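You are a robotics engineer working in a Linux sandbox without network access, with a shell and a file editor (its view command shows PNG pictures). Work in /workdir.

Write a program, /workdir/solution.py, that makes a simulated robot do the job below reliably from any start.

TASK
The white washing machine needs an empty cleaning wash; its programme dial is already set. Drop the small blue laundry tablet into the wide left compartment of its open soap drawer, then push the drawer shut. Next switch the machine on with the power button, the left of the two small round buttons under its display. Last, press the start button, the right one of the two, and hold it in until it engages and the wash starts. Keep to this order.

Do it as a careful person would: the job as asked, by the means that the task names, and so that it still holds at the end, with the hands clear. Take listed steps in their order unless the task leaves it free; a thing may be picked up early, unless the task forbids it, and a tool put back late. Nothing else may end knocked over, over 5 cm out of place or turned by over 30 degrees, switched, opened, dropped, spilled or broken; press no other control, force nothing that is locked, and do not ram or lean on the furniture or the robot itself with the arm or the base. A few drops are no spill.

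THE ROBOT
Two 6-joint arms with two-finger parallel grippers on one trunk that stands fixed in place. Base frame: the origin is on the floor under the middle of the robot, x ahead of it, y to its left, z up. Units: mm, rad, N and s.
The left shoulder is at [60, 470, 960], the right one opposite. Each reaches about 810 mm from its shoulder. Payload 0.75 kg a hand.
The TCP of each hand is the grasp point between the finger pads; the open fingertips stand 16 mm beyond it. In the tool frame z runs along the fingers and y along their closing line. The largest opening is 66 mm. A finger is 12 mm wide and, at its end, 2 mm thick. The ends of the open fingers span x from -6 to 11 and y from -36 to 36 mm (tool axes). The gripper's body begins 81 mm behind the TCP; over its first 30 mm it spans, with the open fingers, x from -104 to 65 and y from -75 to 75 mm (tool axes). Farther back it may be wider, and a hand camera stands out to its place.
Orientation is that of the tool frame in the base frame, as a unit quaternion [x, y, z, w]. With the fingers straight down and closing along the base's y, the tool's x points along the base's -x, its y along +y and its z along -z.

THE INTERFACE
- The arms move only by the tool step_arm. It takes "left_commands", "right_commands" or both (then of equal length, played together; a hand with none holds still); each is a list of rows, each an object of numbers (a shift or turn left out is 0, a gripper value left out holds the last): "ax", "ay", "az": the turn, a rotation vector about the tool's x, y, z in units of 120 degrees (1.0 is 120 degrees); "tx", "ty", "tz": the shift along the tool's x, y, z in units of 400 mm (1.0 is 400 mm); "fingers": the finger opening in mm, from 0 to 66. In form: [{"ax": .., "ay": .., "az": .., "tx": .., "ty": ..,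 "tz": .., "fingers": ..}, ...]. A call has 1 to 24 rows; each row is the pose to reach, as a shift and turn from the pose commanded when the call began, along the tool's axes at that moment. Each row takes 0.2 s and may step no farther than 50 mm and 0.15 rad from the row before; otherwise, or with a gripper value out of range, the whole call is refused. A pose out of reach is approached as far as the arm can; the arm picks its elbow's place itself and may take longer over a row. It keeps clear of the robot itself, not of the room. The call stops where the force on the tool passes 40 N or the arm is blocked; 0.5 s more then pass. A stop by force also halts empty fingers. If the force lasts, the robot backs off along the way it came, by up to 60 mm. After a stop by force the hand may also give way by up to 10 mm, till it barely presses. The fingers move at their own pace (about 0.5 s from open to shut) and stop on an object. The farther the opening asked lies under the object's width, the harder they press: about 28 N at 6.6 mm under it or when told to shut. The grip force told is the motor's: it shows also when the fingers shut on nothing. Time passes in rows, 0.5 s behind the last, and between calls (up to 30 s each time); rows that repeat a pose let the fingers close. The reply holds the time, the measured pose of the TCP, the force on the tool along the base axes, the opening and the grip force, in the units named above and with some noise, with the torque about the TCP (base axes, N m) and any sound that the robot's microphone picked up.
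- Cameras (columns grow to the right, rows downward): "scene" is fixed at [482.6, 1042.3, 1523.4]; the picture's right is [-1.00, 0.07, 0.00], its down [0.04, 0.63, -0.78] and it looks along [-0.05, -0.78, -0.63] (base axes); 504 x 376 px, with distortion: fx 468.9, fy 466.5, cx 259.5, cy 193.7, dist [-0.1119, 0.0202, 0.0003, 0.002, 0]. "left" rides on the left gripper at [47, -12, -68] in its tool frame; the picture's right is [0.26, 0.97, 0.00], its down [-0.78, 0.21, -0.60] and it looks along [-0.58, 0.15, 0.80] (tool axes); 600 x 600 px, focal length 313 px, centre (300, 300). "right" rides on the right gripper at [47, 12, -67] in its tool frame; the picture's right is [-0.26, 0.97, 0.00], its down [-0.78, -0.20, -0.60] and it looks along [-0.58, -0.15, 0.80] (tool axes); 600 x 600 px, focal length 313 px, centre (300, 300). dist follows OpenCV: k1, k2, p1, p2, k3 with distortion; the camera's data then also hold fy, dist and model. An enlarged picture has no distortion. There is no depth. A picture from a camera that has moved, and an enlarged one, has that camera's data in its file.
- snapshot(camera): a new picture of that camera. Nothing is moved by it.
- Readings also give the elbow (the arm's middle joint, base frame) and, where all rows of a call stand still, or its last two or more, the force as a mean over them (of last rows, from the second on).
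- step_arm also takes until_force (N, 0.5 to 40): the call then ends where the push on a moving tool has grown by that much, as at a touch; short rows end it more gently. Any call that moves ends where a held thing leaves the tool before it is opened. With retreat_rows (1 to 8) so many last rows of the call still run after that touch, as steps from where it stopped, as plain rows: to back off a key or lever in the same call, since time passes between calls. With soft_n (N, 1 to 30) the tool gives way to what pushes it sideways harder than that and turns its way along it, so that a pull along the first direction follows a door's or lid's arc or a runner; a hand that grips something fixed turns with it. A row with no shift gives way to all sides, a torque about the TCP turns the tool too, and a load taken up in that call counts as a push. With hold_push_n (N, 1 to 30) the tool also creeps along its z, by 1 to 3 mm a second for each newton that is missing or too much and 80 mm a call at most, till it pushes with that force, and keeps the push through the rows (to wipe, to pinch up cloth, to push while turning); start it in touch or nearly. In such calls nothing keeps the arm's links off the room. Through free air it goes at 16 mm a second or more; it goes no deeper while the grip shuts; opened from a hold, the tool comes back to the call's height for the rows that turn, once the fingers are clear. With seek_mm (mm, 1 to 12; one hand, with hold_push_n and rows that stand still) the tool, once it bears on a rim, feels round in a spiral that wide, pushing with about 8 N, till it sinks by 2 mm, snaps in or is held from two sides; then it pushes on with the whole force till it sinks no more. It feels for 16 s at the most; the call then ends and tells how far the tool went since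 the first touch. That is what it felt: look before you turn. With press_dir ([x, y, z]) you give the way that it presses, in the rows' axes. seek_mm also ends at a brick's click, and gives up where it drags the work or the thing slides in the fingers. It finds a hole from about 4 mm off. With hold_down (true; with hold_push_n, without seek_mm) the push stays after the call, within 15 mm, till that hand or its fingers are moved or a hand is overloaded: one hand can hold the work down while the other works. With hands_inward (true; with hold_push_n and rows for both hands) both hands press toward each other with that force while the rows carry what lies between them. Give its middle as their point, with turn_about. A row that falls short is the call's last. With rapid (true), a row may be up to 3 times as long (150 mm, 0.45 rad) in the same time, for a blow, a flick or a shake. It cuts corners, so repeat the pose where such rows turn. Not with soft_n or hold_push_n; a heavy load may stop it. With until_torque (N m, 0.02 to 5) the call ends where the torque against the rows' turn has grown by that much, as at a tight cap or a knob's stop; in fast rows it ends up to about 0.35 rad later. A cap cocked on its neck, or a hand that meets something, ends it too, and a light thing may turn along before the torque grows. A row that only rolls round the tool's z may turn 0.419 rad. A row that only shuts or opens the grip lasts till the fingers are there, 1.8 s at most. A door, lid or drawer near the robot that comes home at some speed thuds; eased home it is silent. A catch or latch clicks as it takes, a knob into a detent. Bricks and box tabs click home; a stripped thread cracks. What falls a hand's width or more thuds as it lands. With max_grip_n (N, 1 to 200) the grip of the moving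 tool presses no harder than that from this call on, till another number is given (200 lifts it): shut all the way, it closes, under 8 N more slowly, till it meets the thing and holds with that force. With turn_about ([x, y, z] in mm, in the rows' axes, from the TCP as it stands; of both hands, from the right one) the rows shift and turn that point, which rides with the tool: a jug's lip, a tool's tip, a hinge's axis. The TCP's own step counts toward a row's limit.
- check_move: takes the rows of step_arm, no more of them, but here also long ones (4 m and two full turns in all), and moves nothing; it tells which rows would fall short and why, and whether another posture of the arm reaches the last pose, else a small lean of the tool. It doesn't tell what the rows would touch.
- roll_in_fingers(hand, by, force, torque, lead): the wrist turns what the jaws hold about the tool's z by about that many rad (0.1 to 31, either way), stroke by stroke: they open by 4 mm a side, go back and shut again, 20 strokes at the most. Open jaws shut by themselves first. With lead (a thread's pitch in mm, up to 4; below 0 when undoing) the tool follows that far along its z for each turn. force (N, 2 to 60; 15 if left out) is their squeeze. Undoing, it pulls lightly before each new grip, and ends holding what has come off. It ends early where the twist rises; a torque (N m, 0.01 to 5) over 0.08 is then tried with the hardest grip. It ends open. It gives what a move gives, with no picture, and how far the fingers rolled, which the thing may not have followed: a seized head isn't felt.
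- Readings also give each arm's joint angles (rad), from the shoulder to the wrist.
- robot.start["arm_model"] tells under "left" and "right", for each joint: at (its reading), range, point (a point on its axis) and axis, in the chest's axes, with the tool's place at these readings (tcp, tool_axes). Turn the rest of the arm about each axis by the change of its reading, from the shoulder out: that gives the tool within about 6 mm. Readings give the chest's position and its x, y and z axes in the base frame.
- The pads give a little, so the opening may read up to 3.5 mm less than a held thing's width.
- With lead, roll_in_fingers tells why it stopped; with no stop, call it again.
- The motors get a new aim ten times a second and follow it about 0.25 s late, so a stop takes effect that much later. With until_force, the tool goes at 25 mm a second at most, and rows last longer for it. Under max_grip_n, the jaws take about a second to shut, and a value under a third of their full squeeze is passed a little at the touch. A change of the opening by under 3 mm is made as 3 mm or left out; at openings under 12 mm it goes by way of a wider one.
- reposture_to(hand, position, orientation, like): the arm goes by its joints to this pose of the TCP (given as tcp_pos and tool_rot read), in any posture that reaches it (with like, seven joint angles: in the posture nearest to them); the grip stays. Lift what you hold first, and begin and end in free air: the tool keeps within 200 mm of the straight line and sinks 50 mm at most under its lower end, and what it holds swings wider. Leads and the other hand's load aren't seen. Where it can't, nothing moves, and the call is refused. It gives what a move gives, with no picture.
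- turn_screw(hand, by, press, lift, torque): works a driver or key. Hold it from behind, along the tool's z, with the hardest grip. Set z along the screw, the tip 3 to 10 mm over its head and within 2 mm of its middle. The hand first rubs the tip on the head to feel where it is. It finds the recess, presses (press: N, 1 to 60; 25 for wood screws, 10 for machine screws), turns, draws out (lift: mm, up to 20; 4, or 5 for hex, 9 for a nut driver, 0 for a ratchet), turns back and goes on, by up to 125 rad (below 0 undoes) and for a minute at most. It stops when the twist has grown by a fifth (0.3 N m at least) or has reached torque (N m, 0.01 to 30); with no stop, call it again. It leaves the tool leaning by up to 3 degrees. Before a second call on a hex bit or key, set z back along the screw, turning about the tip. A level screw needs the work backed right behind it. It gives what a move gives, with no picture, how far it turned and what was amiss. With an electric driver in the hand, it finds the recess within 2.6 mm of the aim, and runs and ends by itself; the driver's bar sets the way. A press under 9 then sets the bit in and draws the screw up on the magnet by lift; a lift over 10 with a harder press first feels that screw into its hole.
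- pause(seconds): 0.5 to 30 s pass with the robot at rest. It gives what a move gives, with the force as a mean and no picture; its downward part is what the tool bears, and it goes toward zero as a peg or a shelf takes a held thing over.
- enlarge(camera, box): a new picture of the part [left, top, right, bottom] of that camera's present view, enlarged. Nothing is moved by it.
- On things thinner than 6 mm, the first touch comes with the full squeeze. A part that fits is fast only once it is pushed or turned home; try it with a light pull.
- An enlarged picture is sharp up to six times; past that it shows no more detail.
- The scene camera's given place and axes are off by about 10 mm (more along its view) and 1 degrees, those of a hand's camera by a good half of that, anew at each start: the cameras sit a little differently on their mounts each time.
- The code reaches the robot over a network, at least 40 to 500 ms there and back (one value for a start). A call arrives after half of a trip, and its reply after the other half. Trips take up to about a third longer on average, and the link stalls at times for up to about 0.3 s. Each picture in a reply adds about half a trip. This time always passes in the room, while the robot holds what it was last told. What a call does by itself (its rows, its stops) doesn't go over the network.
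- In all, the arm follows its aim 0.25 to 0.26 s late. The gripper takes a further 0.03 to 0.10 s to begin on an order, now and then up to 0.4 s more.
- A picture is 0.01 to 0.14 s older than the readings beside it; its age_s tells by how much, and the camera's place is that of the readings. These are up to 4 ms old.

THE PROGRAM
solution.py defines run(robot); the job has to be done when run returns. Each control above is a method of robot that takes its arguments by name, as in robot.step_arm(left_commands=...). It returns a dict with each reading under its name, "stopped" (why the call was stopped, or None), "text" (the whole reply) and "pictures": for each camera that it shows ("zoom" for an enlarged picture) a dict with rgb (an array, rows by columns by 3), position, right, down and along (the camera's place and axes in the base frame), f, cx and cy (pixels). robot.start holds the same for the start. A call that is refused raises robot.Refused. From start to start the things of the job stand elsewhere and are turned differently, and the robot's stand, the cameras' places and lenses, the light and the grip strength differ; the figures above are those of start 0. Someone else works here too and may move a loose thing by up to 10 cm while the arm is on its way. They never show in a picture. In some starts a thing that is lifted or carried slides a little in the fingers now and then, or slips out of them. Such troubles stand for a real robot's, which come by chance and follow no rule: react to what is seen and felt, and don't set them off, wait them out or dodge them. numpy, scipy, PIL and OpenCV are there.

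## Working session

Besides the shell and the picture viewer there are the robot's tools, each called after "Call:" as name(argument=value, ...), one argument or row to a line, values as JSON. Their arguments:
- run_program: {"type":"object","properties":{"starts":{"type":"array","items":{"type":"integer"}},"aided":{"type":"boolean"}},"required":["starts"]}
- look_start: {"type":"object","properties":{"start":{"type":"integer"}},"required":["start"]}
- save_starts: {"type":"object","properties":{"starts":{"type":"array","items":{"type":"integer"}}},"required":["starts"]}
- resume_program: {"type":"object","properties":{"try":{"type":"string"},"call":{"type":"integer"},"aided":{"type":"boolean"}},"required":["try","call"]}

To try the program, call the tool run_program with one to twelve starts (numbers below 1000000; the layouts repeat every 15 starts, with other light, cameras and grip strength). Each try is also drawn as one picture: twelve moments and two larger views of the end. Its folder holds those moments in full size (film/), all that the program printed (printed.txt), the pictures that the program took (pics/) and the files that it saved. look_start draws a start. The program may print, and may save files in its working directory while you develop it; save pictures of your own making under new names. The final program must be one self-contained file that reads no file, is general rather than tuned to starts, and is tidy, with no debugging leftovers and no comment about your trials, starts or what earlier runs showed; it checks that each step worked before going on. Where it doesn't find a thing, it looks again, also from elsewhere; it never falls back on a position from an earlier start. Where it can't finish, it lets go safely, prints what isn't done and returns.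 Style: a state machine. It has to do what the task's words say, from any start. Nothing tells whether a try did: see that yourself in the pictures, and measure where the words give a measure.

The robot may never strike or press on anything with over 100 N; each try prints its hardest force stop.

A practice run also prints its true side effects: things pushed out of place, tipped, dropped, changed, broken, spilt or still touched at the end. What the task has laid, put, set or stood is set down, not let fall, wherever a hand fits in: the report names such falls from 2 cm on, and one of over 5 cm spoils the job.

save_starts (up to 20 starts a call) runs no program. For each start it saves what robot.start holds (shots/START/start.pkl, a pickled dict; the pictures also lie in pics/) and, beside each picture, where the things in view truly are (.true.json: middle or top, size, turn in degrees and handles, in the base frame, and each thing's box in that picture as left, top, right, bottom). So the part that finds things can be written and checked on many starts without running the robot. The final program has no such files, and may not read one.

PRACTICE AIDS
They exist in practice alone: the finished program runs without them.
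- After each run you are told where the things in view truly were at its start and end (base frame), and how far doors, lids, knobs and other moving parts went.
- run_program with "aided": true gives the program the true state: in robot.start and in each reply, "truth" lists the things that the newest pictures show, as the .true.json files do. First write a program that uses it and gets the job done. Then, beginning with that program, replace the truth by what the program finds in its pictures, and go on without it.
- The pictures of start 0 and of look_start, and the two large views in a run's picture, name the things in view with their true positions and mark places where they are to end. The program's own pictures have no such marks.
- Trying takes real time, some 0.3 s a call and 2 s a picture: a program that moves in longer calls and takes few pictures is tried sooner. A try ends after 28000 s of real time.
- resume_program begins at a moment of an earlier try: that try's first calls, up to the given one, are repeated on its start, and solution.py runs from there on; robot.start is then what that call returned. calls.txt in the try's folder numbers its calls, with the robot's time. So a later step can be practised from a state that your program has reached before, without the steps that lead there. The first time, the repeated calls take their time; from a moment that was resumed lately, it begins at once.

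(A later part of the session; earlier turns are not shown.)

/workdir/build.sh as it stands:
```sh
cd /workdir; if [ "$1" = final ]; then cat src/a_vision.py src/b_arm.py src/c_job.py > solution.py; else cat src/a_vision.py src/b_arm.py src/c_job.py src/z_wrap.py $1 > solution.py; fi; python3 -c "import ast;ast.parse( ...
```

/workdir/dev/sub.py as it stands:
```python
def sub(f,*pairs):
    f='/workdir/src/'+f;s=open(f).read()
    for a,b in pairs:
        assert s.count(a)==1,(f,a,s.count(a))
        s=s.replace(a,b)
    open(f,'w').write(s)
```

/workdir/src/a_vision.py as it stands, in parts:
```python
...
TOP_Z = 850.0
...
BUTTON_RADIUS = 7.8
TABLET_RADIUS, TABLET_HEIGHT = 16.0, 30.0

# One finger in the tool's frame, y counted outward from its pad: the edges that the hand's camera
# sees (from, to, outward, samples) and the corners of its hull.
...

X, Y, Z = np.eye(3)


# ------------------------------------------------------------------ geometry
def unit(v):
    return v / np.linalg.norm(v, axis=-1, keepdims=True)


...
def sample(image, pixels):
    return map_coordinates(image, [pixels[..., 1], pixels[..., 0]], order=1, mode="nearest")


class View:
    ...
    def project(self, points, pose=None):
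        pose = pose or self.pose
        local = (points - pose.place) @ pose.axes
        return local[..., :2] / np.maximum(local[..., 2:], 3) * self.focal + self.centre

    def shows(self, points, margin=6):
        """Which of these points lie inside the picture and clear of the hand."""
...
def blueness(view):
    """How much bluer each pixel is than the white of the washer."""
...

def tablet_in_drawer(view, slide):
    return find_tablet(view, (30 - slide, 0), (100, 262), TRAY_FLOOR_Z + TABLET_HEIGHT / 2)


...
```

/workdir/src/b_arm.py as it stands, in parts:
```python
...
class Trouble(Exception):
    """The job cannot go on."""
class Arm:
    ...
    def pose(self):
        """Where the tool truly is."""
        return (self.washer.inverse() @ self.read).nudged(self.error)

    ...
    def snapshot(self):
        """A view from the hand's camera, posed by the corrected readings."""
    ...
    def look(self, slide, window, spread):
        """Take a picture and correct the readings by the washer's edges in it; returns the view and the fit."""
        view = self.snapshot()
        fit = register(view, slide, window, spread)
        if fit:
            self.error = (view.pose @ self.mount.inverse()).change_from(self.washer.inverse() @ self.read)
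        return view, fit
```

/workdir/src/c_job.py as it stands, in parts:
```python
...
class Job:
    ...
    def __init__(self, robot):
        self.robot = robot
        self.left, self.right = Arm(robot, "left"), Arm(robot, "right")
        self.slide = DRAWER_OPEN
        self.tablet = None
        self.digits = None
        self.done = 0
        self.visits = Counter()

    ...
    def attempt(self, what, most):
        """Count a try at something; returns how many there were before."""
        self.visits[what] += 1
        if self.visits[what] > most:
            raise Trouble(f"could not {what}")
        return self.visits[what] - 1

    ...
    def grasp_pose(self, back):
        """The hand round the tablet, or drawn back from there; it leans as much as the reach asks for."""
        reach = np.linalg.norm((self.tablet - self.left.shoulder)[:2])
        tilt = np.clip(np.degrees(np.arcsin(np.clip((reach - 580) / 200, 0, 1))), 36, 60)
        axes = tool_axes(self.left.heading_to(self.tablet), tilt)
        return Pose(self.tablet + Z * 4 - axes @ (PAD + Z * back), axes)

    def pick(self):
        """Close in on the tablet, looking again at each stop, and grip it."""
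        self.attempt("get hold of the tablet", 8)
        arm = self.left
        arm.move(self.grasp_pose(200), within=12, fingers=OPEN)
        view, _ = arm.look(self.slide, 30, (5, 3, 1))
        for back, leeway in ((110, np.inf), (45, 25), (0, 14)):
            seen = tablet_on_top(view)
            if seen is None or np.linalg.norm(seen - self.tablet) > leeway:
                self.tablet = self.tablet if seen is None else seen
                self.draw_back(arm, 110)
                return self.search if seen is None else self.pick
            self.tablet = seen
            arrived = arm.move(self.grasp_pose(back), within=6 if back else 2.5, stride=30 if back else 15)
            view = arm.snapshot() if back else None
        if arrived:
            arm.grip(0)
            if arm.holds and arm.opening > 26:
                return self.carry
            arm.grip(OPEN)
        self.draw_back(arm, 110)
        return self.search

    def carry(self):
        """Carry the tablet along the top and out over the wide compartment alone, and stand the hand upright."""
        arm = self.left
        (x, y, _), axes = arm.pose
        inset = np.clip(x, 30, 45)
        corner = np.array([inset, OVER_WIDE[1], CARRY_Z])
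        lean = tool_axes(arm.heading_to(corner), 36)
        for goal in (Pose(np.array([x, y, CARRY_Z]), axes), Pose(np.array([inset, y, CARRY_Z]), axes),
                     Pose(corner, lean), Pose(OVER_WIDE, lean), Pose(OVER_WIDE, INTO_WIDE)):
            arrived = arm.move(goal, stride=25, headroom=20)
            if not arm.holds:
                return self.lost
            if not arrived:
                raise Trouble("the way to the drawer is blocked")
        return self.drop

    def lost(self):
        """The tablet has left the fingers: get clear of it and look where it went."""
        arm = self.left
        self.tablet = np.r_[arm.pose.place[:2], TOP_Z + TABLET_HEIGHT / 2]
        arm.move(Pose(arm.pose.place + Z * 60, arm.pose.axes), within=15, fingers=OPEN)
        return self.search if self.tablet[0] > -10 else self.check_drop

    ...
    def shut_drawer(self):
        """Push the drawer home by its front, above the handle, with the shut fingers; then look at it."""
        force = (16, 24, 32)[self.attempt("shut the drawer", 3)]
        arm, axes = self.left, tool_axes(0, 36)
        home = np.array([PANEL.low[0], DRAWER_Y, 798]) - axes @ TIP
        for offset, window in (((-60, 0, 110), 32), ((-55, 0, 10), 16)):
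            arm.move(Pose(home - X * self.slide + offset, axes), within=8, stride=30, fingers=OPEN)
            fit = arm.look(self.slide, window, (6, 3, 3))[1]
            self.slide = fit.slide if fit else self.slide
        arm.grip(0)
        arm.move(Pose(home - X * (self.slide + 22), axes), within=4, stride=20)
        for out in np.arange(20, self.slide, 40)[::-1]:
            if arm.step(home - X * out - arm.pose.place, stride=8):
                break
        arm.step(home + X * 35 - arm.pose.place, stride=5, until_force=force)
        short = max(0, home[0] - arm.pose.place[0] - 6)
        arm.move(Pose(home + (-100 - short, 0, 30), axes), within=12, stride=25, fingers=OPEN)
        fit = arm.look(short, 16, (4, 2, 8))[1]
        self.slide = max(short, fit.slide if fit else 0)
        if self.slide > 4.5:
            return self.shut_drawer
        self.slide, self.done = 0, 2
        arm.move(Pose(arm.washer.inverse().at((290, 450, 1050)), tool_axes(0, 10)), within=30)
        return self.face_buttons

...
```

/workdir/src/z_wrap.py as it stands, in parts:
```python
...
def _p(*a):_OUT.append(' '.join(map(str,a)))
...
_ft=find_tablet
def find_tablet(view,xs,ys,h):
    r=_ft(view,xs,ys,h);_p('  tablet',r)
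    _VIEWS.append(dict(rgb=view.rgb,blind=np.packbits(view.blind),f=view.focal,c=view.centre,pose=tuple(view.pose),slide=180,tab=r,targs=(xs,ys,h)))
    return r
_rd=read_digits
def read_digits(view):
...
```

View /workdir/tmp/m.png

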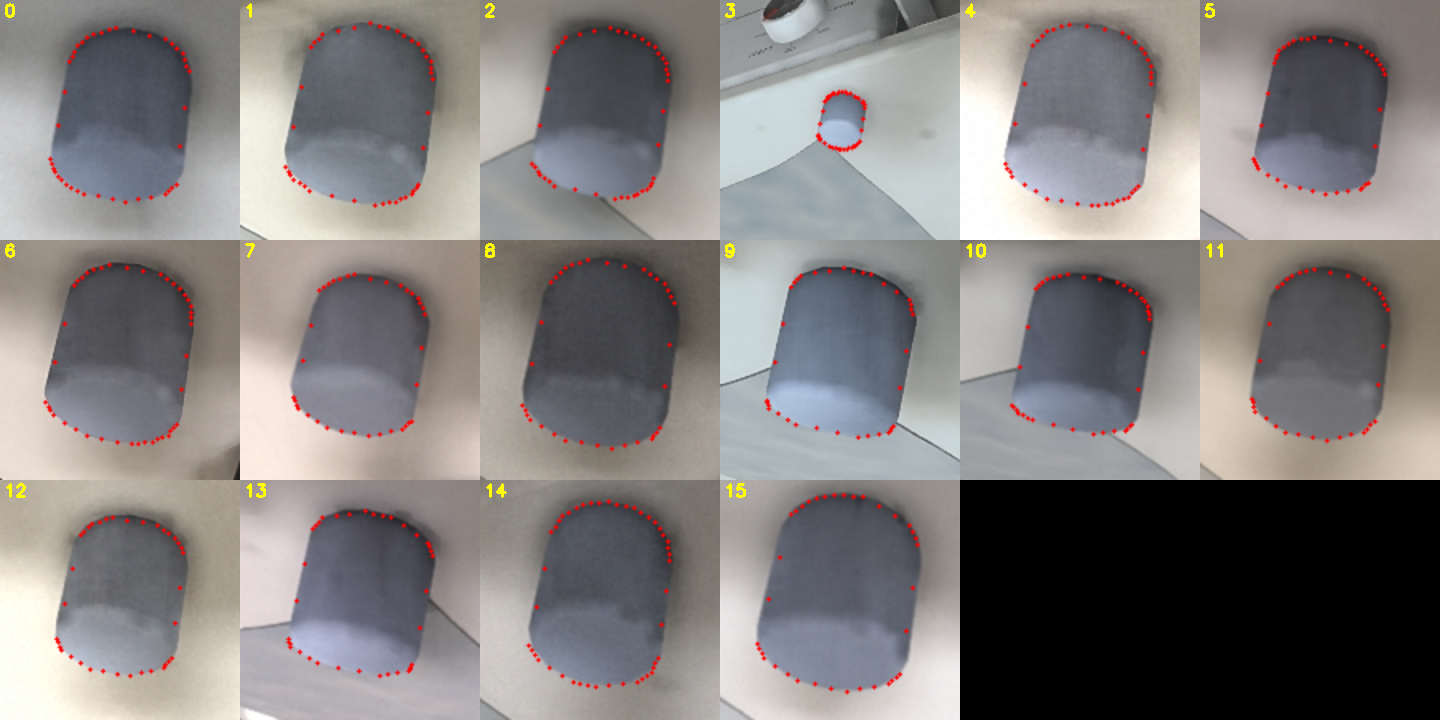

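```bash
cd /workdir; python3 - <<'E'
import sys;sys.path.insert(0,'dev')
from sub import sub
s=open('src/a_vision.py').read()
a=s.index('def find_tablet(');b=s.index('def tablet_in_drawer')
s=s[:a]+'''def fit_outline(view, blue, place, shifts, bands):
    """Of these shifts of a place, the one where the tablet's outline best parts blue from the rest."""
    rims = np.vstack([RING * (TABLET_RADIUS - 0.7) + Z * side * (TABLET_HEIGHT / 2 - 0.7) for side in (-1, 1)])
    corners = rims[(view.project(place + rims) @ RING[:, :2].T).argmax(0)]
    outline = np.vstack(np.linspace(corners, np.roll(corners, 1, 0), 3, endpoint=False))
    blue = np.clip(blue, 0, 0.8 * np.median(sample(blue, view.project(place + RING * TABLET_RADIUS / 2))))
    places = place + shifts
    scores = sum(side * sample(blue, view.project(places[:, None] + outline * (1 - side * band))).mean(1)
                 for band, side in product(bands, (-1, 1)))
    return places[scores.argmax()]


def find_tablet(view, xs, ys, height):
    """The middle of the tablet-sized blue spot that stands out most within these ranges, or None."""
    blue = blueness(view)
    places = np.array(list(product(np.arange(*xs, 4.0), np.arange(*ys, 4.0), [height])))
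    places = places[view.shows(places)]
    if not len(places):
        return None
    pixels = view.project(places)[:, None]
    radii = view.focal * TABLET_RADIUS / ((places - view.pose.place) @ view.pose.axes[:, 2])
    circle = RING[:, :2] * radii[:, None, None]
    inside = sum(sample(blue, pixels + circle * scale).mean(1) for scale in (0.2, 0.5, 0.75)) / 3
    around = sample(blue, pixels + circle * 1.75)
    scores = inside - np.maximum((around.mean(1) + np.percentile(around, 80, axis=1)) / 2, 0)
    if scores.max() < 0.05:
        return None
    shifts = np.array(list(product(range(-14, 15), range(-14, 15), [0])))
    return fit_outline(view, blue, places[scores.argmax()], shifts, (0.1, 0.2, 0.35))


def range_tablet(view, place):
    """The tablet's middle by its size in a close view, which does not hang on the camera's height."""
    blue, grid = blueness(view), np.array(list(product(range(-6, 7), repeat=3)))
    for step, bands in ((1, (0.1, 0.2, 0.35)), (0.3, (0.03, 0.06, 0.1))):
        ray = place - view.pose.place
        side = unit(np.cross(ray, Z))
        place = fit_outline(view, blue, place, grid @ [side, unit(np.cross(ray, side)), 0.03 * ray] * step, bands)
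    return place


def tablet_on_top(view, height=TABLET_Z):
    return find_tablet(view, (0, 300), (-290, 285), height)


'''+s[b:]
open('src/a_vision.py','w').write(s)
sub('a_vision.py',("TABLET_RADIUS, TABLET_HEIGHT = 16.0, 30.0\n","TABLET_RADIUS, TABLET_HEIGHT = 16.0, 30.0\nTABLET_Z = TOP_Z + TABLET_HEIGHT / 2\n"),
("X, Y, Z = np.eye(3)\n","X, Y, Z = np.eye(3)\nRING = np.array([(np.cos(angle), np.sin(angle), 0) for angle in np.arange(16) * np.pi / 8])\n"))
sub('c_job.py',
("np.clip((reach - 580) / 200, 0, 1))), 36, 60)","np.clip((reach - 560) / 200, 0, 1))), 36, 60)"),
('''        view, _ = arm.look(self.slide, 30, (5, 3, 1))
        for back, leeway in ((110, np.inf), (45, 25), (0, 14)):
            seen = tablet_on_top(view)
''','''        for back, leeway in ((110, np.inf), (45, 25), (0, 14)):
            seen = self.sight_tablet(arm)
'''),
('''            view = arm.snapshot() if back else None
''',''),
('''    def pick(self):''','''    def sight_tablet(self, arm):
        """Where the tablet stands as this hand sees it from close by, or None."""
        view = arm.snapshot()
        seen = tablet_on_top(view, self.tablet[2])
        if seen is None:
            return None
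        seen = range_tablet(view, seen)
        return np.r_[seen[:2], np.clip(seen[2], TABLET_Z - 14, TABLET_Z + 14)]

    def pick(self):'''),
('''        arm = self.left
        (x, y, _), axes = arm.pose
        inset = np.clip(x, 30, 45)
''','''        self.attempt("carry the tablet to the drawer", 8)
        arm = self.left
        axes = arm.pose.axes
        x, y, _ = arm.pose.place + 10 * unit(arm.shoulder - arm.pose.place)
        inset = np.clip(x, 30, 45)
'''),
('''                raise Trouble("the way to the drawer is blocked")
''','''                return self.carry
'''),
("np.r_[arm.pose.place[:2], TOP_Z + TABLET_HEIGHT / 2]","np.r_[arm.pose.place[:2], TABLET_Z]"),
('''        force = (16, 24, 32)[self.attempt("shut the drawer", 3)]
''','''        before = self.attempt("shut the drawer", 3)
'''),
('''        arm.step(home + X * 35 - arm.pose.place, stride=5, until_force=force)
        short''','''        for beyond in (10, 35):
            stopped = arm.step(home + X * beyond - arm.pose.place, stride=(2, 4, 5)[before],
                               until_force=(12, 22, 35)[before])
            self.latched |= "click" in arm.reply["text"]
            if stopped or self.latched and not before:
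                break
        short'''),
("        if self.slide > 4.5:\n","        if self.slide > 4.5 or not self.latched and before < 2:\n"),
("        self.digits = None\n","        self.latched = False\n        self.digits = None\n"),
)
sub('z_wrap.py',("_rd=read_digits","_rt=range_tablet\ndef range_tablet(view,p):\n    r=_rt(view,p);_p('  ranged',r);return r\n_rd=read_digits"))
E
sed -i "s#        elif l.startswith('  tablet'):out.append(re.sub(r'\\\\s+',',',l\[9:\].replace('.','').strip('\[\] ')).rsplit(',',1)\[0\] if '\[' in l and '865' in l else re.sub(r'\\\\s+',' ',l\[9:\]))#XX#" dev/sm.py
python3 - <<'E'
s=open('/workdir/dev/sm.py').read().split('\n')
for i,l in enumerate(s):
    if l=='XX' or "startswith('  tablet')" in l:
        s[i]="""        elif l.startswith(('  tablet','  ranged')):
            v=re.findall(r'-?[\\d.]+',l)
            if l.startswith('  ranged'):out.pop()
            out.append(','.join(str(round(float(x))) for x in v[:3 if 'ranged' in l else 2]) or 'None')"""
open('/workdir/dev/sm.py','w').write('\n'.join(s))
E
python3 dev/sm.py 010_start1; bash build.sh
```

```text
010_start11 19,113 LOOK_ 21,114 PICK 21,113 17,113 17,114 CARRY DROP NOFIT CHECK -88,242 SHUT_ STOP( the force on the tool passed its limit ) <click> s2.0 PRESS <click> PRESS <click> d0.069
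010_start12 48,121 LOOK_ 50,121 PICK 51,120 50,120 49,120 CARRY STOP( the force on the tool passed its limit ) STOP( the force on the tool passed its limit ) LET_G STOP( the force on the tool passed its limit )
010_start13 42,116 LOOK_ 42,118 PICK 43,117 42,115 41,115 CARRY DROP CHECK -79,247 SHUT_ STOP( the force on the tool passed its limit ) <click> s1.4 PRESS <click> PRESS <click> d0.073
010_start14 64,143 LOOK_ 65,148 PICK 87,142 80,141 75,141 CARRY DROP f0.64 f0.65 CHECK -88,243 SHUT_ STOP( the force on the tool passed its limit ) <click> s1.4 s-0.4 PRESS <click> PRESS <click> d0.179
932 solution.py
```

Call:
run_program(
  starts=[12,18,19,22,27,29,30,31,33,37,42,44],
)

```text
start 12: the program ran to its end; ended at 151 s after 104 calls; force stops 1, the hardest at 47 N; side effects: none; picture: runs/011_start12/film.png
truly, at the start (base frame, mm): laundry tablet middle [688.0, 145.0, 865.0], turned -84.0 degrees; washer soap drawer inside top [560.0, 249.0, 741.0], turned -90.0 degrees; washer soap drawer middle [537.0, 205.0, 770.0], slid to 180.0 (shut 0.0, open 200.0); washer power button middle [634.0, -130.0, 760.0], slid to -0.0 (shut 0.0, open 2.0); washer start button middle [634.0, -235.0, 760.0], slid to -0.0 (shut 0.0, open 2.0)
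truly, at the end (base frame, mm): washer soap drawer middle [717.0, 205.0, 770.0], slid to -0.0 (shut 0.0, open 200.0); washer start button middle [634.0, -235.0, 760.0], slid to -0.0 (shut 0.0, open 2.0); utility room door lever middle [545.0, -535.0, 950.0], turned to -0.0 degrees (shut 0.0, open 40.0); washer program dial middle [626.0, 25.0, 776.0], turned to 45.0 degrees (shut 0.0, open 315.0); painter rag middle [857.0, -81.0, 851.0], its own corners [[697.0, 24.0, 851.0], [748.0, -231.0, 852.0], [1007.0, -183.0, 851.0], [956.0, 72.0, 852.0]], 100% lying open; dryer start button middle [614.0, 385.0, 760.0], slid to -0.0 (shut 0.0, open 2.0)
truly, parts that move: washer soap drawer slides from 0 (shut) to 200 (open) mm: 180 at the start, -0 to 180 on the way, -0 at the end; washer power button slides from 0 (shut) to 2 (open) mm: -0 at the start, -0 to 2 on the way, -0 at the end; washer start button slides from 0 (shut) to 2 (open) mm: -0 at the start, -0 to 2 on the way, -0 at the end; utility room door lever turns from 0 (shut) to 40 (open) degrees: -0 at the start, -0 to -0 on the way, -0 at the end; dryer start button slides from 0 (shut) to 2 (open) mm: -0 at the start, -0 to -0 on the way, -0 at the end; washer program dial turns from 0 (shut) to 315 (open) degrees: 45 at the start, 45 to 45 on the way, 45 at the end; washer door turns from 0 (shut) to 130 (open) degrees: 0 at the start, 0 to 0 on the way, 0 at the end; dryer power button slides from 0 (shut) to 2 (open) mm: -0 at the start, -0 to -0 on the way, -0 at the end
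The tablet is in the drawer, the drawer is shut and the wash is running.

start 18: the program ran to its end; ended at 207 s after 122 calls; force stops 1, the hardest at 51 N; side effects: none; picture: runs/011_start18/film.png
truly, at the start (base frame, mm): laundry tablet middle [623.0, 9.0, 865.0], turned 155.0 degrees; washer soap drawer inside top [510.0, 199.0, 741.0], turned -90.0 degrees; washer soap drawer middle [487.0, 155.0, 770.0], slid to 180.0 (shut 0.0, open 200.0); washer power button middle [584.0, -180.0, 760.0], slid to -0.0 (shut 0.0, open 2.0); washer start button middle [584.0, -285.0, 760.0], slid to -0.0 (shut 0.0, open 2.0); washer program dial middle [576.0, -25.0, 776.0], turned to 45.0 degrees (shut 0.0, open 315.0); utility room door lever middle [495.0, -585.0, 950.0], turned to -0.0 degrees (shut 0.0, open 40.0)
truly, at the end (base frame, mm): washer soap drawer middle [667.0, 155.0, 770.0], slid to 0.0 (shut 0.0, open 200.0); utility room door lever middle [495.0, -585.0, 950.0], turned to -0.0 degrees (shut 0.0, open 40.0); washer program dial middle [576.0, -25.0, 776.0], turned to 45.0 degrees (shut 0.0, open 315.0); painter rag middle [807.0, -131.0, 851.0], its own corners [[647.0, -26.0, 851.0], [698.0, -281.0, 852.0], [957.0, -233.0, 851.0], [906.0, 22.0, 852.0]], 100% lying open; dryer start button middle [564.0, 335.0, 760.0], slid to -0.0 (shut 0.0, open 2.0)
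truly, parts that move: washer soap drawer slides from 0 (shut) to 200 (open) mm: 180 at the start, -0 to 180 on the way, 0 at the end; washer power button slides from 0 (shut) to 2 (open) mm: -0 at the start, -0 to 2 on the way, -0 at the end; washer start button slides from 0 (shut) to 2 (open) mm: -0 at the start, -0 to 2 on the way, -0 at the end; washer program dial turns from 0 (shut) to 315 (open) degrees: 45 at the start, 45 to 45 on the way, 45 at the end; utility room door lever turns from 0 (shut) to 40 (open) degrees: -0 at the start, -0 to -0 on the way, -0 at the end; dryer start button slides from 0 (shut) to 2 (open) mm: -0 at the start, -0 to -0 on the way, -0 at the end; dryer power button slides from 0 (shut) to 2 (open) mm: -0 at the start, -0 to -0 on the way, -0 at the end; washer door turns from 0 (shut) to 130 (open) degrees: 0 at the start, 0 to 0 on the way, 0 at the end
The tablet is in the drawer, the drawer is shut and the wash is running.

start 19: the program ran to its end; ended at 156 s after 107 calls; force stops 1, the hardest at 40 N; side effects: none; picture: runs/011_start19/film.png
truly, at the start (base frame, mm): laundry tablet middle [661.0, 68.0, 865.0], turned -25.0 degrees; washer soap drawer inside top [560.0, 249.0, 741.0], turned -90.0 degrees; washer soap drawer middle [537.0, 205.0, 770.0], slid to 180.0 (shut 0.0, open 200.0); washer power button middle [634.0, -130.0, 760.0], slid to -0.0 (shut 0.0, open 2.0); washer start button middle [634.0, -235.0, 760.0], slid to -0.0 (shut 0.0, open 2.0)
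truly, at the end (base frame, mm): washer soap drawer middle [717.0, 205.0, 770.0], slid to -0.0 (shut 0.0, open 200.0); utility room door lever middle [545.0, -535.0, 950.0], turned to -0.0 degrees (shut 0.0, open 40.0); washer program dial middle [626.0, 25.0, 776.0], turned to 45.0 degrees (shut 0.0, open 315.0); painter rag middle [857.0, -81.0, 851.0], its own corners [[697.0, 24.0, 851.0], [748.0, -231.0, 852.0], [1007.0, -183.0, 851.0], [956.0, 72.0, 852.0]], 100% lying open; dryer start button middle [614.0, 385.0, 760.0], slid to -0.0 (shut 0.0, open 2.0)
truly, parts that move: washer soap drawer slides from 0 (shut) to 200 (open) mm: 180 at the start, 0 to 180 on the way, -0 at the end; washer power button slides from 0 (shut) to 2 (open) mm: -0 at the start, -0 to 2 on the way, -0 at the end; washer start button slides from 0 (shut) to 2 (open) mm: -0 at the start, -0 to 2 on the way, -0 at the end; utility room door lever turns from 0 (shut) to 40 (open) degrees: -0 at the start, -0 to -0 on the way, -0 at the end; dryer start button slides from 0 (shut) to 2 (open) mm: -0 at the start, -0 to -0 on the way, -0 at the end; washer program dial turns from 0 (shut) to 315 (open) degrees: 45 at the start, 45 to 45 on the way, 45 at the end; washer door turns from 0 (shut) to 130 (open) degrees: 0 at the start, 0 to 0 on the way, 0 at the end; dryer power button slides from 0 (shut) to 2 (open) mm: -0 at the start, -0 to -0 on the way, -0 at the end
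The tablet is in the drawer, the drawer is shut and the wash is running.

start 22: the program ran to its end; ended at 155 s after 91 calls; force stops 0; side effects: none; picture: runs/011_start22/film.png
truly, at the start (base frame, mm): laundry tablet middle [626.0, 22.0, 865.0], turned -68.0 degrees; washer soap drawer inside top [510.0, 249.0, 741.0], turned -90.0 degrees; washer soap drawer middle [487.0, 206.0, 770.0], slid to 180.0 (shut 0.0, open 200.0); washer power button middle [584.0, -130.0, 760.0], slid to -0.0 (shut 0.0, open 2.0); washer start button middle [584.0, -235.0, 760.0], slid to -0.0 (shut 0.0, open 2.0); washer program dial middle [576.0, 25.0, 776.0], turned to 45.0 degrees (shut 0.0, open 315.0); rubber mixing bowl middle [734.0, 200.0, 893.0], turned -90.0 degrees; utility room door lever middle [495.0, -535.0, 950.0], turned to -0.0 degrees (shut 0.0, open 40.0)
truly, at the end (base frame, mm): washer soap drawer middle [667.0, 206.0, 770.0], slid to -0.0 (shut 0.0, open 200.0); washer power button middle [584.0, -130.0, 760.0], slid to -0.0 (shut 0.0, open 2.0); washer start button middle [584.0, -235.0, 760.0], slid to -0.0 (shut 0.0, open 2.0); utility room door lever middle [495.0, -535.0, 950.0], turned to -0.0 degrees (shut 0.0, open 40.0); washer program dial middle [576.0, 25.0, 776.0], turned to 45.0 degrees (shut 0.0, open 315.0); dryer start button middle [564.0, 385.0, 760.0], slid to -0.0 (shut 0.0, open 2.0); painter rag middle [807.0, -81.0, 851.0], its own corners [[647.0, 24.0, 851.0], [698.0, -231.0, 852.0], [957.0, -183.0, 851.0], [906.0, 72.0, 852.0]], 100% lying open
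truly, parts that move: washer soap drawer slides from 0 (shut) to 200 (open) mm: 180 at the start, -0 to 180 on the way, -0 at the end; washer power button slides from 0 (shut) to 2 (open) mm: -0 at the start, -0 to 2 on the way, -0 at the end; washer start button slides from 0 (shut) to 2 (open) mm: -0 at the start, -0 to 2 on the way, -0 at the end; washer program dial turns from 0 (shut) to 315 (open) degrees: 45 at the start, 45 to 45 on the way, 45 at the end; utility room door lever turns from 0 (shut) to 40 (open) degrees: -0 at the start, -0 to -0 on the way, -0 at the end; dryer start button slides from 0 (shut) to 2 (open) mm: -0 at the start, -0 to -0 on the way, -0 at the end; washer door turns from 0 (shut) to 130 (open) degrees: 0 at the start, 0 to 0 on the way, 0 at the end; dryer power button slides from 0 (shut) to 2 (open) mm: -0 at the start, -0 to -0 on the way, -0 at the end
The tablet is in the drawer, the drawer is shut and the wash is running.

start 27: the program ran to its end; ended at 179 s after 123 calls; force stops 1, the hardest at 40 N; side effects: none; picture: runs/011_start27/film.png
truly, at the start (base frame, mm): laundry tablet middle [688.0, 145.0, 865.0], turned -84.0 degrees; washer soap drawer inside top [560.0, 249.0, 741.0], turned -90.0 degrees; washer soap drawer middle [537.0, 206.0, 770.0], slid to 180.0 (shut 0.0, open 200.0); washer power button middle [634.0, -130.0, 760.0], slid to -0.0 (shut 0.0, open 2.0); washer start button middle [634.0, -235.0, 760.0], slid to -0.0 (shut 0.0, open 2.0); washer program dial middle [626.0, 25.0, 776.0], turned to 45.0 degrees (shut 0.0, open 315.0)
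truly, at the end (base frame, mm): washer soap drawer middle [717.0, 206.0, 770.0], slid to 0.0 (shut 0.0, open 200.0); utility room door lever middle [545.0, -535.0, 950.0], turned to -0.0 degrees (shut 0.0, open 40.0); washer program dial middle [626.0, 25.0, 776.0], turned to 45.0 degrees (shut 0.0, open 315.0); painter rag middle [857.0, -81.0, 851.0], its own corners [[697.0, 24.0, 851.0], [748.0, -231.0, 852.0], [1007.0, -183.0, 851.0], [956.0, 72.0, 852.0]], 100% lying open; dryer start button middle [614.0, 385.0, 760.0], slid to -0.0 (shut 0.0, open 2.0)
truly, parts that move: washer soap drawer slides from 0 (shut) to 200 (open) mm: 180 at the start, -0 to 180 on the way, 0 at the end; washer power button slides from 0 (shut) to 2 (open) mm: -0 at the start, -0 to 2 on the way, -0 at the end; washer start button slides from 0 (shut) to 2 (open) mm: -0 at the start, -0 to 2 on the way, -0 at the end; washer program dial turns from 0 (shut) to 315 (open) degrees: 45 at the start, 45 to 45 on the way, 45 at the end; utility room door lever turns from 0 (shut) to 40 (open) degrees: -0 at the start, -0 to -0 on the way, -0 at the end; dryer start button slides from 0 (shut) to 2 (open) mm: -0 at the start, -0 to -0 on the way, -0 at the end; washer door turns from 0 (shut) to 130 (open) degrees: 0 at the start, 0 to 0 on the way, 0 at the end; dryer power button slides from 0 (shut) to 2 (open) mm: -0 at the start, -0 to -0 on the way, -0 at the end
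The tablet is in the drawer, the drawer is shut and the wash is running.

start 29: the program ran to its end; ended at 168 s after 107 calls; force stops 1, the hardest at 47 N; side effects: none; picture: runs/011_start29/film.png
truly, at the start (base frame, mm): laundry tablet middle [652.0, 172.0, 865.0], turned -69.0 degrees; washer soap drawer inside top [510.0, 249.0, 741.0], turned -90.0 degrees; washer soap drawer middle [487.0, 206.0, 770.0], slid to 180.0 (shut 0.0, open 200.0); washer power button middle [584.0, -130.0, 760.0], slid to -0.0 (shut 0.0, open 2.0); washer start button middle [584.0, -235.0, 760.0], slid to -0.0 (shut 0.0, open 2.0); washer program dial middle [576.0, 25.0, 776.0], turned to 45.0 degrees (shut 0.0, open 315.0)
truly, at the end (base frame, mm): washer soap drawer middle [667.0, 206.0, 770.0], slid to -0.0 (shut 0.0, open 200.0); utility room door lever middle [495.0, -535.0, 950.0], turned to -0.0 degrees (shut 0.0, open 40.0); washer program dial middle [576.0, 25.0, 776.0], turned to 45.0 degrees (shut 0.0, open 315.0); dryer start button middle [564.0, 385.0, 760.0], slid to -0.0 (shut 0.0, open 2.0); painter rag middle [807.0, -81.0, 851.0], its own corners [[647.0, 24.0, 851.0], [698.0, -231.0, 852.0], [957.0, -183.0, 851.0], [906.0, 72.0, 852.0]], 100% lying open
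truly, parts that move: washer soap drawer slides from 0 (shut) to 200 (open) mm: 180 at the start, -0 to 180 on the way, -0 at the end; washer power button slides from 0 (shut) to 2 (open) mm: -0 at the start, -0 to 2 on the way, -0 at the end; washer start button slides from 0 (shut) to 2 (open) mm: -0 at the start, -0 to 2 on the way, -0 at the end; washer program dial turns from 0 (shut) to 315 (open) degrees: 45 at the start, 45 to 45 on the way, 45 at the end; utility room door lever turns from 0 (shut) to 40 (open) degrees: -0 at the start, -0 to -0 on the way, -0 at the end; dryer start button slides from 0 (shut) to 2 (open) mm: -0 at the start, -0 to -0 on the way, -0 at the end; washer door turns from 0 (shut) to 130 (open) degrees: 0 at the start, 0 to 0 on the way, 0 at the end; dryer power button slides from 0 (shut) to 2 (open) mm: -0 at the start, -0 to -0 on the way, -0 at the end
The tablet is in the drawer, the drawer is shut and the wash is running.

start 30: the program ran to its end; ended at 131 s after 95 calls; force stops 0; side effects: none; picture: runs/011_start30/film.png
truly, at the start (base frame, mm): laundry tablet middle [679.0, 210.0, 865.0], turned -157.0 degrees; washer soap drawer inside top [560.0, 299.0, 741.0], turned -90.0 degrees; washer soap drawer middle [537.0, 255.0, 770.0], slid to 180.0 (shut 0.0, open 200.0); washer power button middle [634.0, -80.0, 760.0], slid to -0.0 (shut 0.0, open 2.0); washer start button middle [634.0, -185.0, 760.0], slid to -0.0 (shut 0.0, open 2.0); washer program dial middle [626.0, 75.0, 776.0], turned to 45.0 degrees (shut 0.0, open 315.0); utility room door lever middle [545.0, -485.0, 950.0], turned to -0.0 degrees (shut 0.0, open 40.0)
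truly, at the end (base frame, mm): washer soap drawer middle [717.0, 255.0, 770.0], slid to -0.0 (shut 0.0, open 200.0); washer power button middle [634.0, -80.0, 760.0], slid to -0.0 (shut 0.0, open 2.0); washer start button middle [634.0, -185.0, 760.0], slid to -0.0 (shut 0.0, open 2.0); utility room door lever middle [545.0, -485.0, 950.0], turned to -0.0 degrees (shut 0.0, open 40.0); washer program dial middle [626.0, 75.0, 776.0], turned to 45.0 degrees (shut 0.0, open 315.0); painter rag middle [857.0, -31.0, 851.0], its own corners [[698.0, 74.0, 851.0], [748.0, -181.0, 852.0], [1007.0, -133.0, 851.0], [956.0, 122.0, 852.0]], 100% lying open; dryer start button middle [614.0, 435.0, 760.0], slid to -0.0 (shut 0.0, open 2.0)
truly, parts that move: washer soap drawer slides from 0 (shut) to 200 (open) mm: 180 at the start, -0 to 180 on the way, -0 at the end; washer power button slides from 0 (shut) to 2 (open) mm: -0 at the start, -0 to 2 on the way, -0 at the end; washer start button slides from 0 (shut) to 2 (open) mm: -0 at the start, -0 to 2 on the way, -0 at the end; washer program dial turns from 0 (shut) to 315 (open) degrees: 45 at the start, 45 to 45 on the way, 45 at the end; utility room door lever turns from 0 (shut) to 40 (open) degrees: -0 at the start, -0 to -0 on the way, -0 at the end; dryer start button slides from 0 (shut) to 2 (open) mm: -0 at the start, -0 to -0 on the way, -0 at the end; washer door turns from 0 (shut) to 130 (open) degrees: 0 at the start, 0 to 0 on the way, 0 at the end; dryer power button slides from 0 (shut) to 2 (open) mm: -0 at the start, -0 to -0 on the way, -0 at the end
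The tablet is in the drawer, the drawer is shut and the wash is running.

start 31: the program ran to its end; ended at 156 s after 92 calls; force stops 0; side effects: none; picture: runs/011_start31/film.png
truly, at the start (base frame, mm): laundry tablet middle [671.0, 189.0, 865.0], turned 102.0 degrees; washer soap drawer middle [537.0, 206.0, 770.0], slid to 180.0 (shut 0.0, open 200.0); washer power button middle [634.0, -130.0, 760.0], slid to -0.0 (shut 0.0, open 2.0); washer start button middle [634.0, -235.0, 760.0], slid to -0.0 (shut 0.0, open 2.0); dryer program dial middle [606.0, 645.0, 776.0], turned to 0.0 degrees (shut 0.0, open 315.0); washer program dial middle [626.0, 25.0, 776.0], turned to 45.0 degrees (shut 0.0, open 315.0)
truly, at the end (base frame, mm): washer soap drawer middle [717.0, 206.0, 770.0], slid to 0.0 (shut 0.0, open 200.0); washer start button middle [634.0, -235.0, 760.0], slid to -0.0 (shut 0.0, open 2.0); utility room door lever middle [545.0, -535.0, 950.0], turned to -0.0 degrees (shut 0.0, open 40.0); washer program dial middle [626.0, 25.0, 776.0], turned to 45.0 degrees (shut 0.0, open 315.0); painter rag middle [857.0, -81.0, 851.0], its own corners [[697.0, 24.0, 851.0], [748.0, -231.0, 852.0], [1007.0, -183.0, 851.0], [956.0, 72.0, 852.0]], 100% lying open; dryer power button middle [614.0, 490.0, 760.0], slid to -0.0 (shut 0.0, open 2.0)
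truly, parts that move: washer soap drawer slides from 0 (shut) to 200 (open) mm: 180 at the start, 0 to 180 on the way, 0 at the end; washer power button slides from 0 (shut) to 2 (open) mm: -0 at the start, -0 to 2 on the way, -0 at the end; washer start button slides from 0 (shut) to 2 (open) mm: -0 at the start, -0 to 2 on the way, -0 at the end; dryer program dial turns from 0 (shut) to 315 (open) degrees: 0 at the start, 0 to 0 on the way, 0 at the end; washer program dial turns from 0 (shut) to 315 (open) degrees: 45 at the start, 45 to 45 on the way, 45 at the end; utility room door lever turns from 0 (shut) to 40 (open) degrees: -0 at the start, -0 to -0 on the way, -0 at the end; dryer power button slides from 0 (shut) to 2 (open) mm: -0 at the start, -0 to -0 on the way, -0 at the end; dryer start button slides from 0 (shut) to 2 (open) mm: -0 at the start, -0 to -0 on the way, -0 at the end
The tablet is in the drawer, the drawer is shut and the wash is running.

start 33: the program ran to its end; ended at 139 s after 98 calls; force stops 0; side effects: none; picture: runs/011_start33/film.png
truly, at the start (base frame, mm): laundry tablet middle [623.0, 9.0, 865.0], turned 155.0 degrees; washer soap drawer inside top [510.0, 199.0, 741.0], turned -90.0 degrees; washer soap drawer middle [487.0, 156.0, 770.0], slid to 180.0 (shut 0.0, open 200.0); washer power button middle [584.0, -180.0, 760.0], slid to -0.0 (shut 0.0, open 2.0); washer start button middle [584.0, -285.0, 760.0], slid to -0.0 (shut 0.0, open 2.0); washer program dial middle [576.0, -25.0, 776.0], turned to 45.0 degrees (shut 0.0, open 315.0); utility room door lever middle [495.0, -585.0, 950.0], turned to -0.0 degrees (shut 0.0, open 40.0); dryer start button middle [564.0, 335.0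, 760.0], slid to -0.0 (shut 0.0, open 2.0)
truly, at the end (base frame, mm): washer soap drawer middle [667.0, 156.0, 770.0], slid to 0.0 (shut 0.0, open 200.0); washer power button middle [584.0, -180.0, 760.0], slid to -0.0 (shut 0.0, open 2.0); washer start button middle [584.0, -285.0, 760.0], slid to -0.0 (shut 0.0, open 2.0); utility room door lever middle [495.0, -585.0, 950.0], turned to -0.0 degrees (shut 0.0, open 40.0); washer program dial middle [576.0, -25.0, 776.0], turned to 45.0 degrees (shut 0.0, open 315.0); painter rag middle [807.0, -131.0, 851.0], its own corners [[647.0, -26.0, 851.0], [698.0, -281.0, 852.0], [957.0, -233.0, 851.0], [906.0, 22.0, 852.0]], 100% lying open; dryer start button middle [564.0, 335.0, 760.0], slid to -0.0 (shut 0.0, open 2.0)
truly, parts that move: washer soap drawer slides from 0 (shut) to 200 (open) mm: 180 at the start, -0 to 180 on the way, 0 at the end; washer power button slides from 0 (shut) to 2 (open) mm: -0 at the start, -0 to 2 on the way, -0 at the end; washer start button slides from 0 (shut) to 2 (open) mm: -0 at the start, -0 to 2 on the way, -0 at the end; washer program dial turns from 0 (shut) to 315 (open) degrees: 45 at the start, 45 to 45 on the way, 45 at the end; utility room door lever turns from 0 (shut) to 40 (open) degrees: -0 at the start, -0 to -0 on the way, -0 at the end; dryer start button slides from 0 (shut) to 2 (open) mm: -0 at the start, -0 to -0 on the way, -0 at the end; washer door turns from 0 (shut) to 130 (open) degrees: 0 at the start, 0 to 0 on the way, 0 at the end; dryer power button slides from 0 (shut) to 2 (open) mm: -0 at the start, -0 to -0 on the way, -0 at the end
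The tablet is in the drawer, the drawer is shut and the wash is running.

start 37: the program ran to its end; ended at 141 s after 97 calls; force stops 0; side effects: none; picture: runs/011_start37/film.png
truly, at the start (base frame, mm): laundry tablet middle [626.0, 22.0, 865.0], turned -68.0 degrees; washer soap drawer inside top [510.0, 249.0, 741.0], turned -90.0 degrees; washer soap drawer middle [487.0, 206.0, 770.0], slid to 180.0 (shut 0.0, open 200.0); washer power button middle [584.0, -130.0, 760.0], slid to -0.0 (shut 0.0, open 2.0); washer start button middle [584.0, -235.0, 760.0], slid to -0.0 (shut 0.0, open 2.0); washer program dial middle [576.0, 25.0, 776.0], turned to 45.0 degrees (shut 0.0, open 315.0); rubber mixing bowl middle [734.0, 200.0, 893.0], turned -90.0 degrees; utility room door lever middle [495.0, -535.0, 950.0], turned to -0.0 degrees (shut 0.0, open 40.0); dryer start button middle [564.0, 385.0, 760.0], slid to -0.0 (shut 0.0, open 2.0)
truly, at the end (base frame, mm): washer soap drawer middle [667.0, 206.0, 770.0], slid to 0.0 (shut 0.0, open 200.0); washer power button middle [584.0, -130.0, 760.0], slid to -0.0 (shut 0.0, open 2.0); washer start button middle [584.0, -235.0, 760.0], slid to -0.0 (shut 0.0, open 2.0); utility room door lever middle [495.0, -535.0, 950.0], turned to -0.0 degrees (shut 0.0, open 40.0); washer program dial middle [576.0, 25.0, 776.0], turned to 45.0 degrees (shut 0.0, open 315.0); dryer start button middle [564.0, 385.0, 760.0], slid to -0.0 (shut 0.0, open 2.0); painter rag middle [807.0, -81.0, 851.0], its own corners [[647.0, 24.0, 851.0], [698.0, -231.0, 852.0], [957.0, -183.0, 851.0], [906.0, 72.0, 852.0]], 100% lying open
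truly, parts that move: washer soap drawer slides from 0 (shut) to 200 (open) mm: 180 at the start, -0 to 180 on the way, 0 at the end; washer power button slides from 0 (shut) to 2 (open) mm: -0 at the start, -0 to 2 on the way, -0 at the end; washer start button slides from 0 (shut) to 2 (open) mm: -0 at the start, -0 to 2 on the way, -0 at the end; washer program dial turns from 0 (shut) to 315 (open) degrees: 45 at the start, 45 to 45 on the way, 45 at the end; utility room door lever turns from 0 (shut) to 40 (open) degrees: -0 at the start, -0 to -0 on the way, -0 at the end; dryer start button slides from 0 (shut) to 2 (open) mm: -0 at the start, -0 to -0 on the way, -0 at the end; washer door turns from 0 (shut) to 130 (open) degrees: 0 at the start, 0 to 0 on the way, 0 at the end; dryer power button slides from 0 (shut) to 2 (open) mm: -0 at the start, -0 to -0 on the way, -0 at the end
The tablet is in the drawer, the drawer is shut and the wash is running.

start 42: the program ran to its end; ended at 132 s after 93 calls; force stops 0; side effects: none; picture: runs/011_start42/film.png
truly, at the start (base frame, mm): laundry tablet middle [688.0, 145.0, 865.0], turned -84.0 degrees; washer soap drawer inside top [560.0, 249.0, 741.0], turned -90.0 degrees; washer soap drawer middle [537.0, 205.0, 770.0], slid to 180.0 (shut 0.0, open 200.0); washer power button middle [634.0, -130.0, 760.0], slid to -0.0 (shut 0.0, open 2.0); washer start button middle [634.0, -235.0, 760.0], slid to -0.0 (shut 0.0, open 2.0); washer program dial middle [626.0, 25.0, 776.0], turned to 45.0 degrees (shut 0.0, open 315.0)
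truly, at the end (base frame, mm): washer soap drawer middle [717.0, 205.0, 770.0], slid to 0.0 (shut 0.0, open 200.0); utility room door lever middle [545.0, -535.0, 950.0], turned to -0.0 degrees (shut 0.0, open 40.0); washer program dial middle [626.0, 25.0, 776.0], turned to 45.0 degrees (shut 0.0, open 315.0); painter rag middle [857.0, -81.0, 851.0], its own corners [[697.0, 24.0, 851.0], [748.0, -231.0, 852.0], [1007.0, -183.0, 851.0], [956.0, 72.0, 852.0]], 100% lying open; dryer start button middle [614.0, 385.0, 760.0], slid to -0.0 (shut 0.0, open 2.0)
truly, parts that move: washer soap drawer slides from 0 (shut) to 200 (open) mm: 180 at the start, 0 to 180 on the way, 0 at the end; washer power button slides from 0 (shut) to 2 (open) mm: -0 at the start, -0 to 2 on the way, -0 at the end; washer start button slides from 0 (shut) to 2 (open) mm: -0 at the start, -0 to 2 on the way, -0 at the end; washer program dial turns from 0 (shut) to 315 (open) degrees: 45 at the start, 45 to 45 on the way, 45 at the end; utility room door lever turns from 0 (shut) to 40 (open) degrees: -0 at the start, -0 to -0 on the way, -0 at the end; dryer start button slides from 0 (shut) to 2 (open) mm: -0 at the start, -0 to -0 on the way, -0 at the end; washer door turns from 0 (shut) to 130 (open) degrees: 0 at the start, 0 to 0 on the way, 0 at the end; dryer power button slides from 0 (shut) to 2 (open) mm: -0 at the start, -0 to -0 on the way, -0 at the end
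The tablet is in the drawer, the drawer is shut and the wash is running.

start 44: the program ran to its end; ended at 130 s after 93 calls; force stops 0; side effects: none; picture: runs/011_start44/film.png
truly, at the start (base frame, mm): laundry tablet middle [652.0, 172.0, 865.0], turned -69.0 degrees; washer soap drawer middle [487.0, 205.0, 770.0], slid to 180.0 (shut 0.0, open 200.0); washer power button middle [584.0, -130.0, 760.0], slid to -0.0 (shut 0.0, open 2.0); washer start button middle [584.0, -235.0, 760.0], slid to -0.0 (shut 0.0, open 2.0); washer program dial middle [576.0, 25.0, 776.0], turned to 45.0 degrees (shut 0.0, open 315.0); dryer program dial middle [556.0, 645.0, 776.0], turned to 0.0 degrees (shut 0.0, open 315.0); dryer water tank middle [638.0, 828.0, 768.0], slid to 0.0 (shut 0.0, open 200.0)
truly, at the end (base frame, mm): washer soap drawer middle [667.0, 205.0, 770.0], slid to -0.0 (shut 0.0, open 200.0); utility room door lever middle [495.0, -535.0, 950.0], turned to -0.0 degrees (shut 0.0, open 40.0); washer program dial middle [576.0, 25.0, 776.0], turned to 45.0 degrees (shut 0.0, open 315.0); dryer start button middle [564.0, 385.0, 760.0], slid to -0.0 (shut 0.0, open 2.0); painter rag middle [807.0, -81.0, 851.0], its own corners [[647.0, 24.0, 851.0], [698.0, -231.0, 852.0], [957.0, -183.0, 851.0], [906.0, 72.0, 852.0]], 100% lying open
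truly, parts that move: washer soap drawer slides from 0 (shut) to 200 (open) mm: 180 at the start, 0 to 180 on the way, -0 at the end; washer power button slides from 0 (shut) to 2 (open) mm: -0 at the start, -0 to 2 on the way, -0 at the end; washer start button slides from 0 (shut) to 2 (open) mm: -0 at the start, -0 to 2 on the way, -0 at the end; washer program dial turns from 0 (shut) to 315 (open) degrees: 45 at the start, 45 to 45 on the way, 45 at the end; dryer program dial turns from 0 (shut) to 315 (open) degrees: 0 at the start, 0 to 0 on the way, 0 at the end; dryer water tank slides from 0 (shut) to 200 (open) mm: 0 at the start, 0 to 0 on the way, 0 at the end; utility room door lever turns from 0 (shut) to 40 (open) degrees: -0 at the start, -0 to -0 on the way, -0 at the end; dryer start button slides from 0 (shut) to 2 (open) mm: -0 at the start, -0 to -0 on the way, -0 at the end
The tablet is in the drawer, the drawer is shut and the wash is running.
```

```bash
cd /workdir; python3 dev/sm.py 011 | sed 's/ the force on the tool passed its limit /F/g'
```

```text
011_start12 48,121 LOOK_ 50,121 PICK 52,118,860 52,117,860 53,116,860 CARRY DROP CHECK -93,221 SHUT_ s5.3 SHUT_ NOFIT s5.0 STOP(F) <click> s1.6 PRESS <click> PRESS <click> d0.072
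011_start18 33,36 LOOK_ 242,-3 PICK None SEARC OOR OOR OOR OOR OOR OOR OOR OOR OOR OOR None None None None 32,36 PICK OOR 14,22,868 21,23,865 23,25,865 CARRY DROP CHECK -92,224 SHUT_ s4.9 SHUT_ s4.1 s4.2 STOP(F) <click> s1.7 PRESS <click> PRESS <click> d0.173
011_start19 22,43 LOOK_ None PICK 31,61,869 30,57,870 28,54,870 CARRY DROP CHECK -89,217 SHUT_ s5.3 SHUT_ NOFIT s5.0 STOP(F) <click> s1.8 PRESS <click> PRESS <click> d0.079
011_start22 40,-4 LOOK_ None PICK 43,12,870 43,5,870 44,4,871 CARRY DROP CHECK -98,222 SHUT_ <click> s1.1 PRESS <click> PRESS <click> d0.178
011_start27 50,119 LOOK_ 50,121 PICK 50,122,860 52,120,859 51,119,860 CARRY DROP CHECK -91,218 SHUT_ s5.3 SHUT_ NOFIT s5.3 s5.3 SHUT_ NOFIT s4.6 STOP(F) <click> s1.6 PRESS <click> PRESS <click> d0.078
011_start29 66,146 LOOK_ 58,148 PICK 62,145,863 63,151,861 63,154,861 CARRY DROP CHECK -86,247 SHUT_ s5.2 SHUT_ s-8.4 s5.0 STOP(F) <click> s1.2 s0.5 PRESS <click> PRESS <click> d0.185
011_start30 38,134 LOOK_ 41,136 PICK 42,129,863 40,126,864 39,127,864 CARRY DROP CHECK -88,241 SHUT_ <click> s1.7 PRESS <click> PRESS <click> d0.076
011_start31 33,161 LOOK_ 27,165 PICK 32,166,866 32,169,866 31,171,866 CARRY DROP f0.61 NOFIT CHECK -88,246 SHUT_ <click> s1.9 PRESS <click> PRESS <click> d0.186
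011_start33 34,33 LOOK_ None PICK OOR 6,21,854 23,23,868 25,23,867 CARRY DROP CHECK -94,224 SHUT_ <click> s1.5 PRESS <click> PRESS <click> d0.089
011_start37 37,-2 LOOK_ None PICK 43,10,873 41,7,873 40,6,873 CARRY DROP CHECK -88,218 SHUT_ <click> s1.1 PRESS <click> PRESS <click> d0.077
011_start42 49,121 LOOK_ 50,121 PICK 51,118,861 51,118,861 51,118,861 CARRY DROP CHECK -90,222 SHUT_ <click> s2.1 PRESS <click> PRESS <click> d0.075
011_start44 64,144 LOOK_ 64,148 PICK 71,146,861 72,151,860 71,154,861 CARRY DROP CHECK -80,243 SHUT_ <click> s1.6 s0.8 PRESS <click> PRESS <click> d0.071
```

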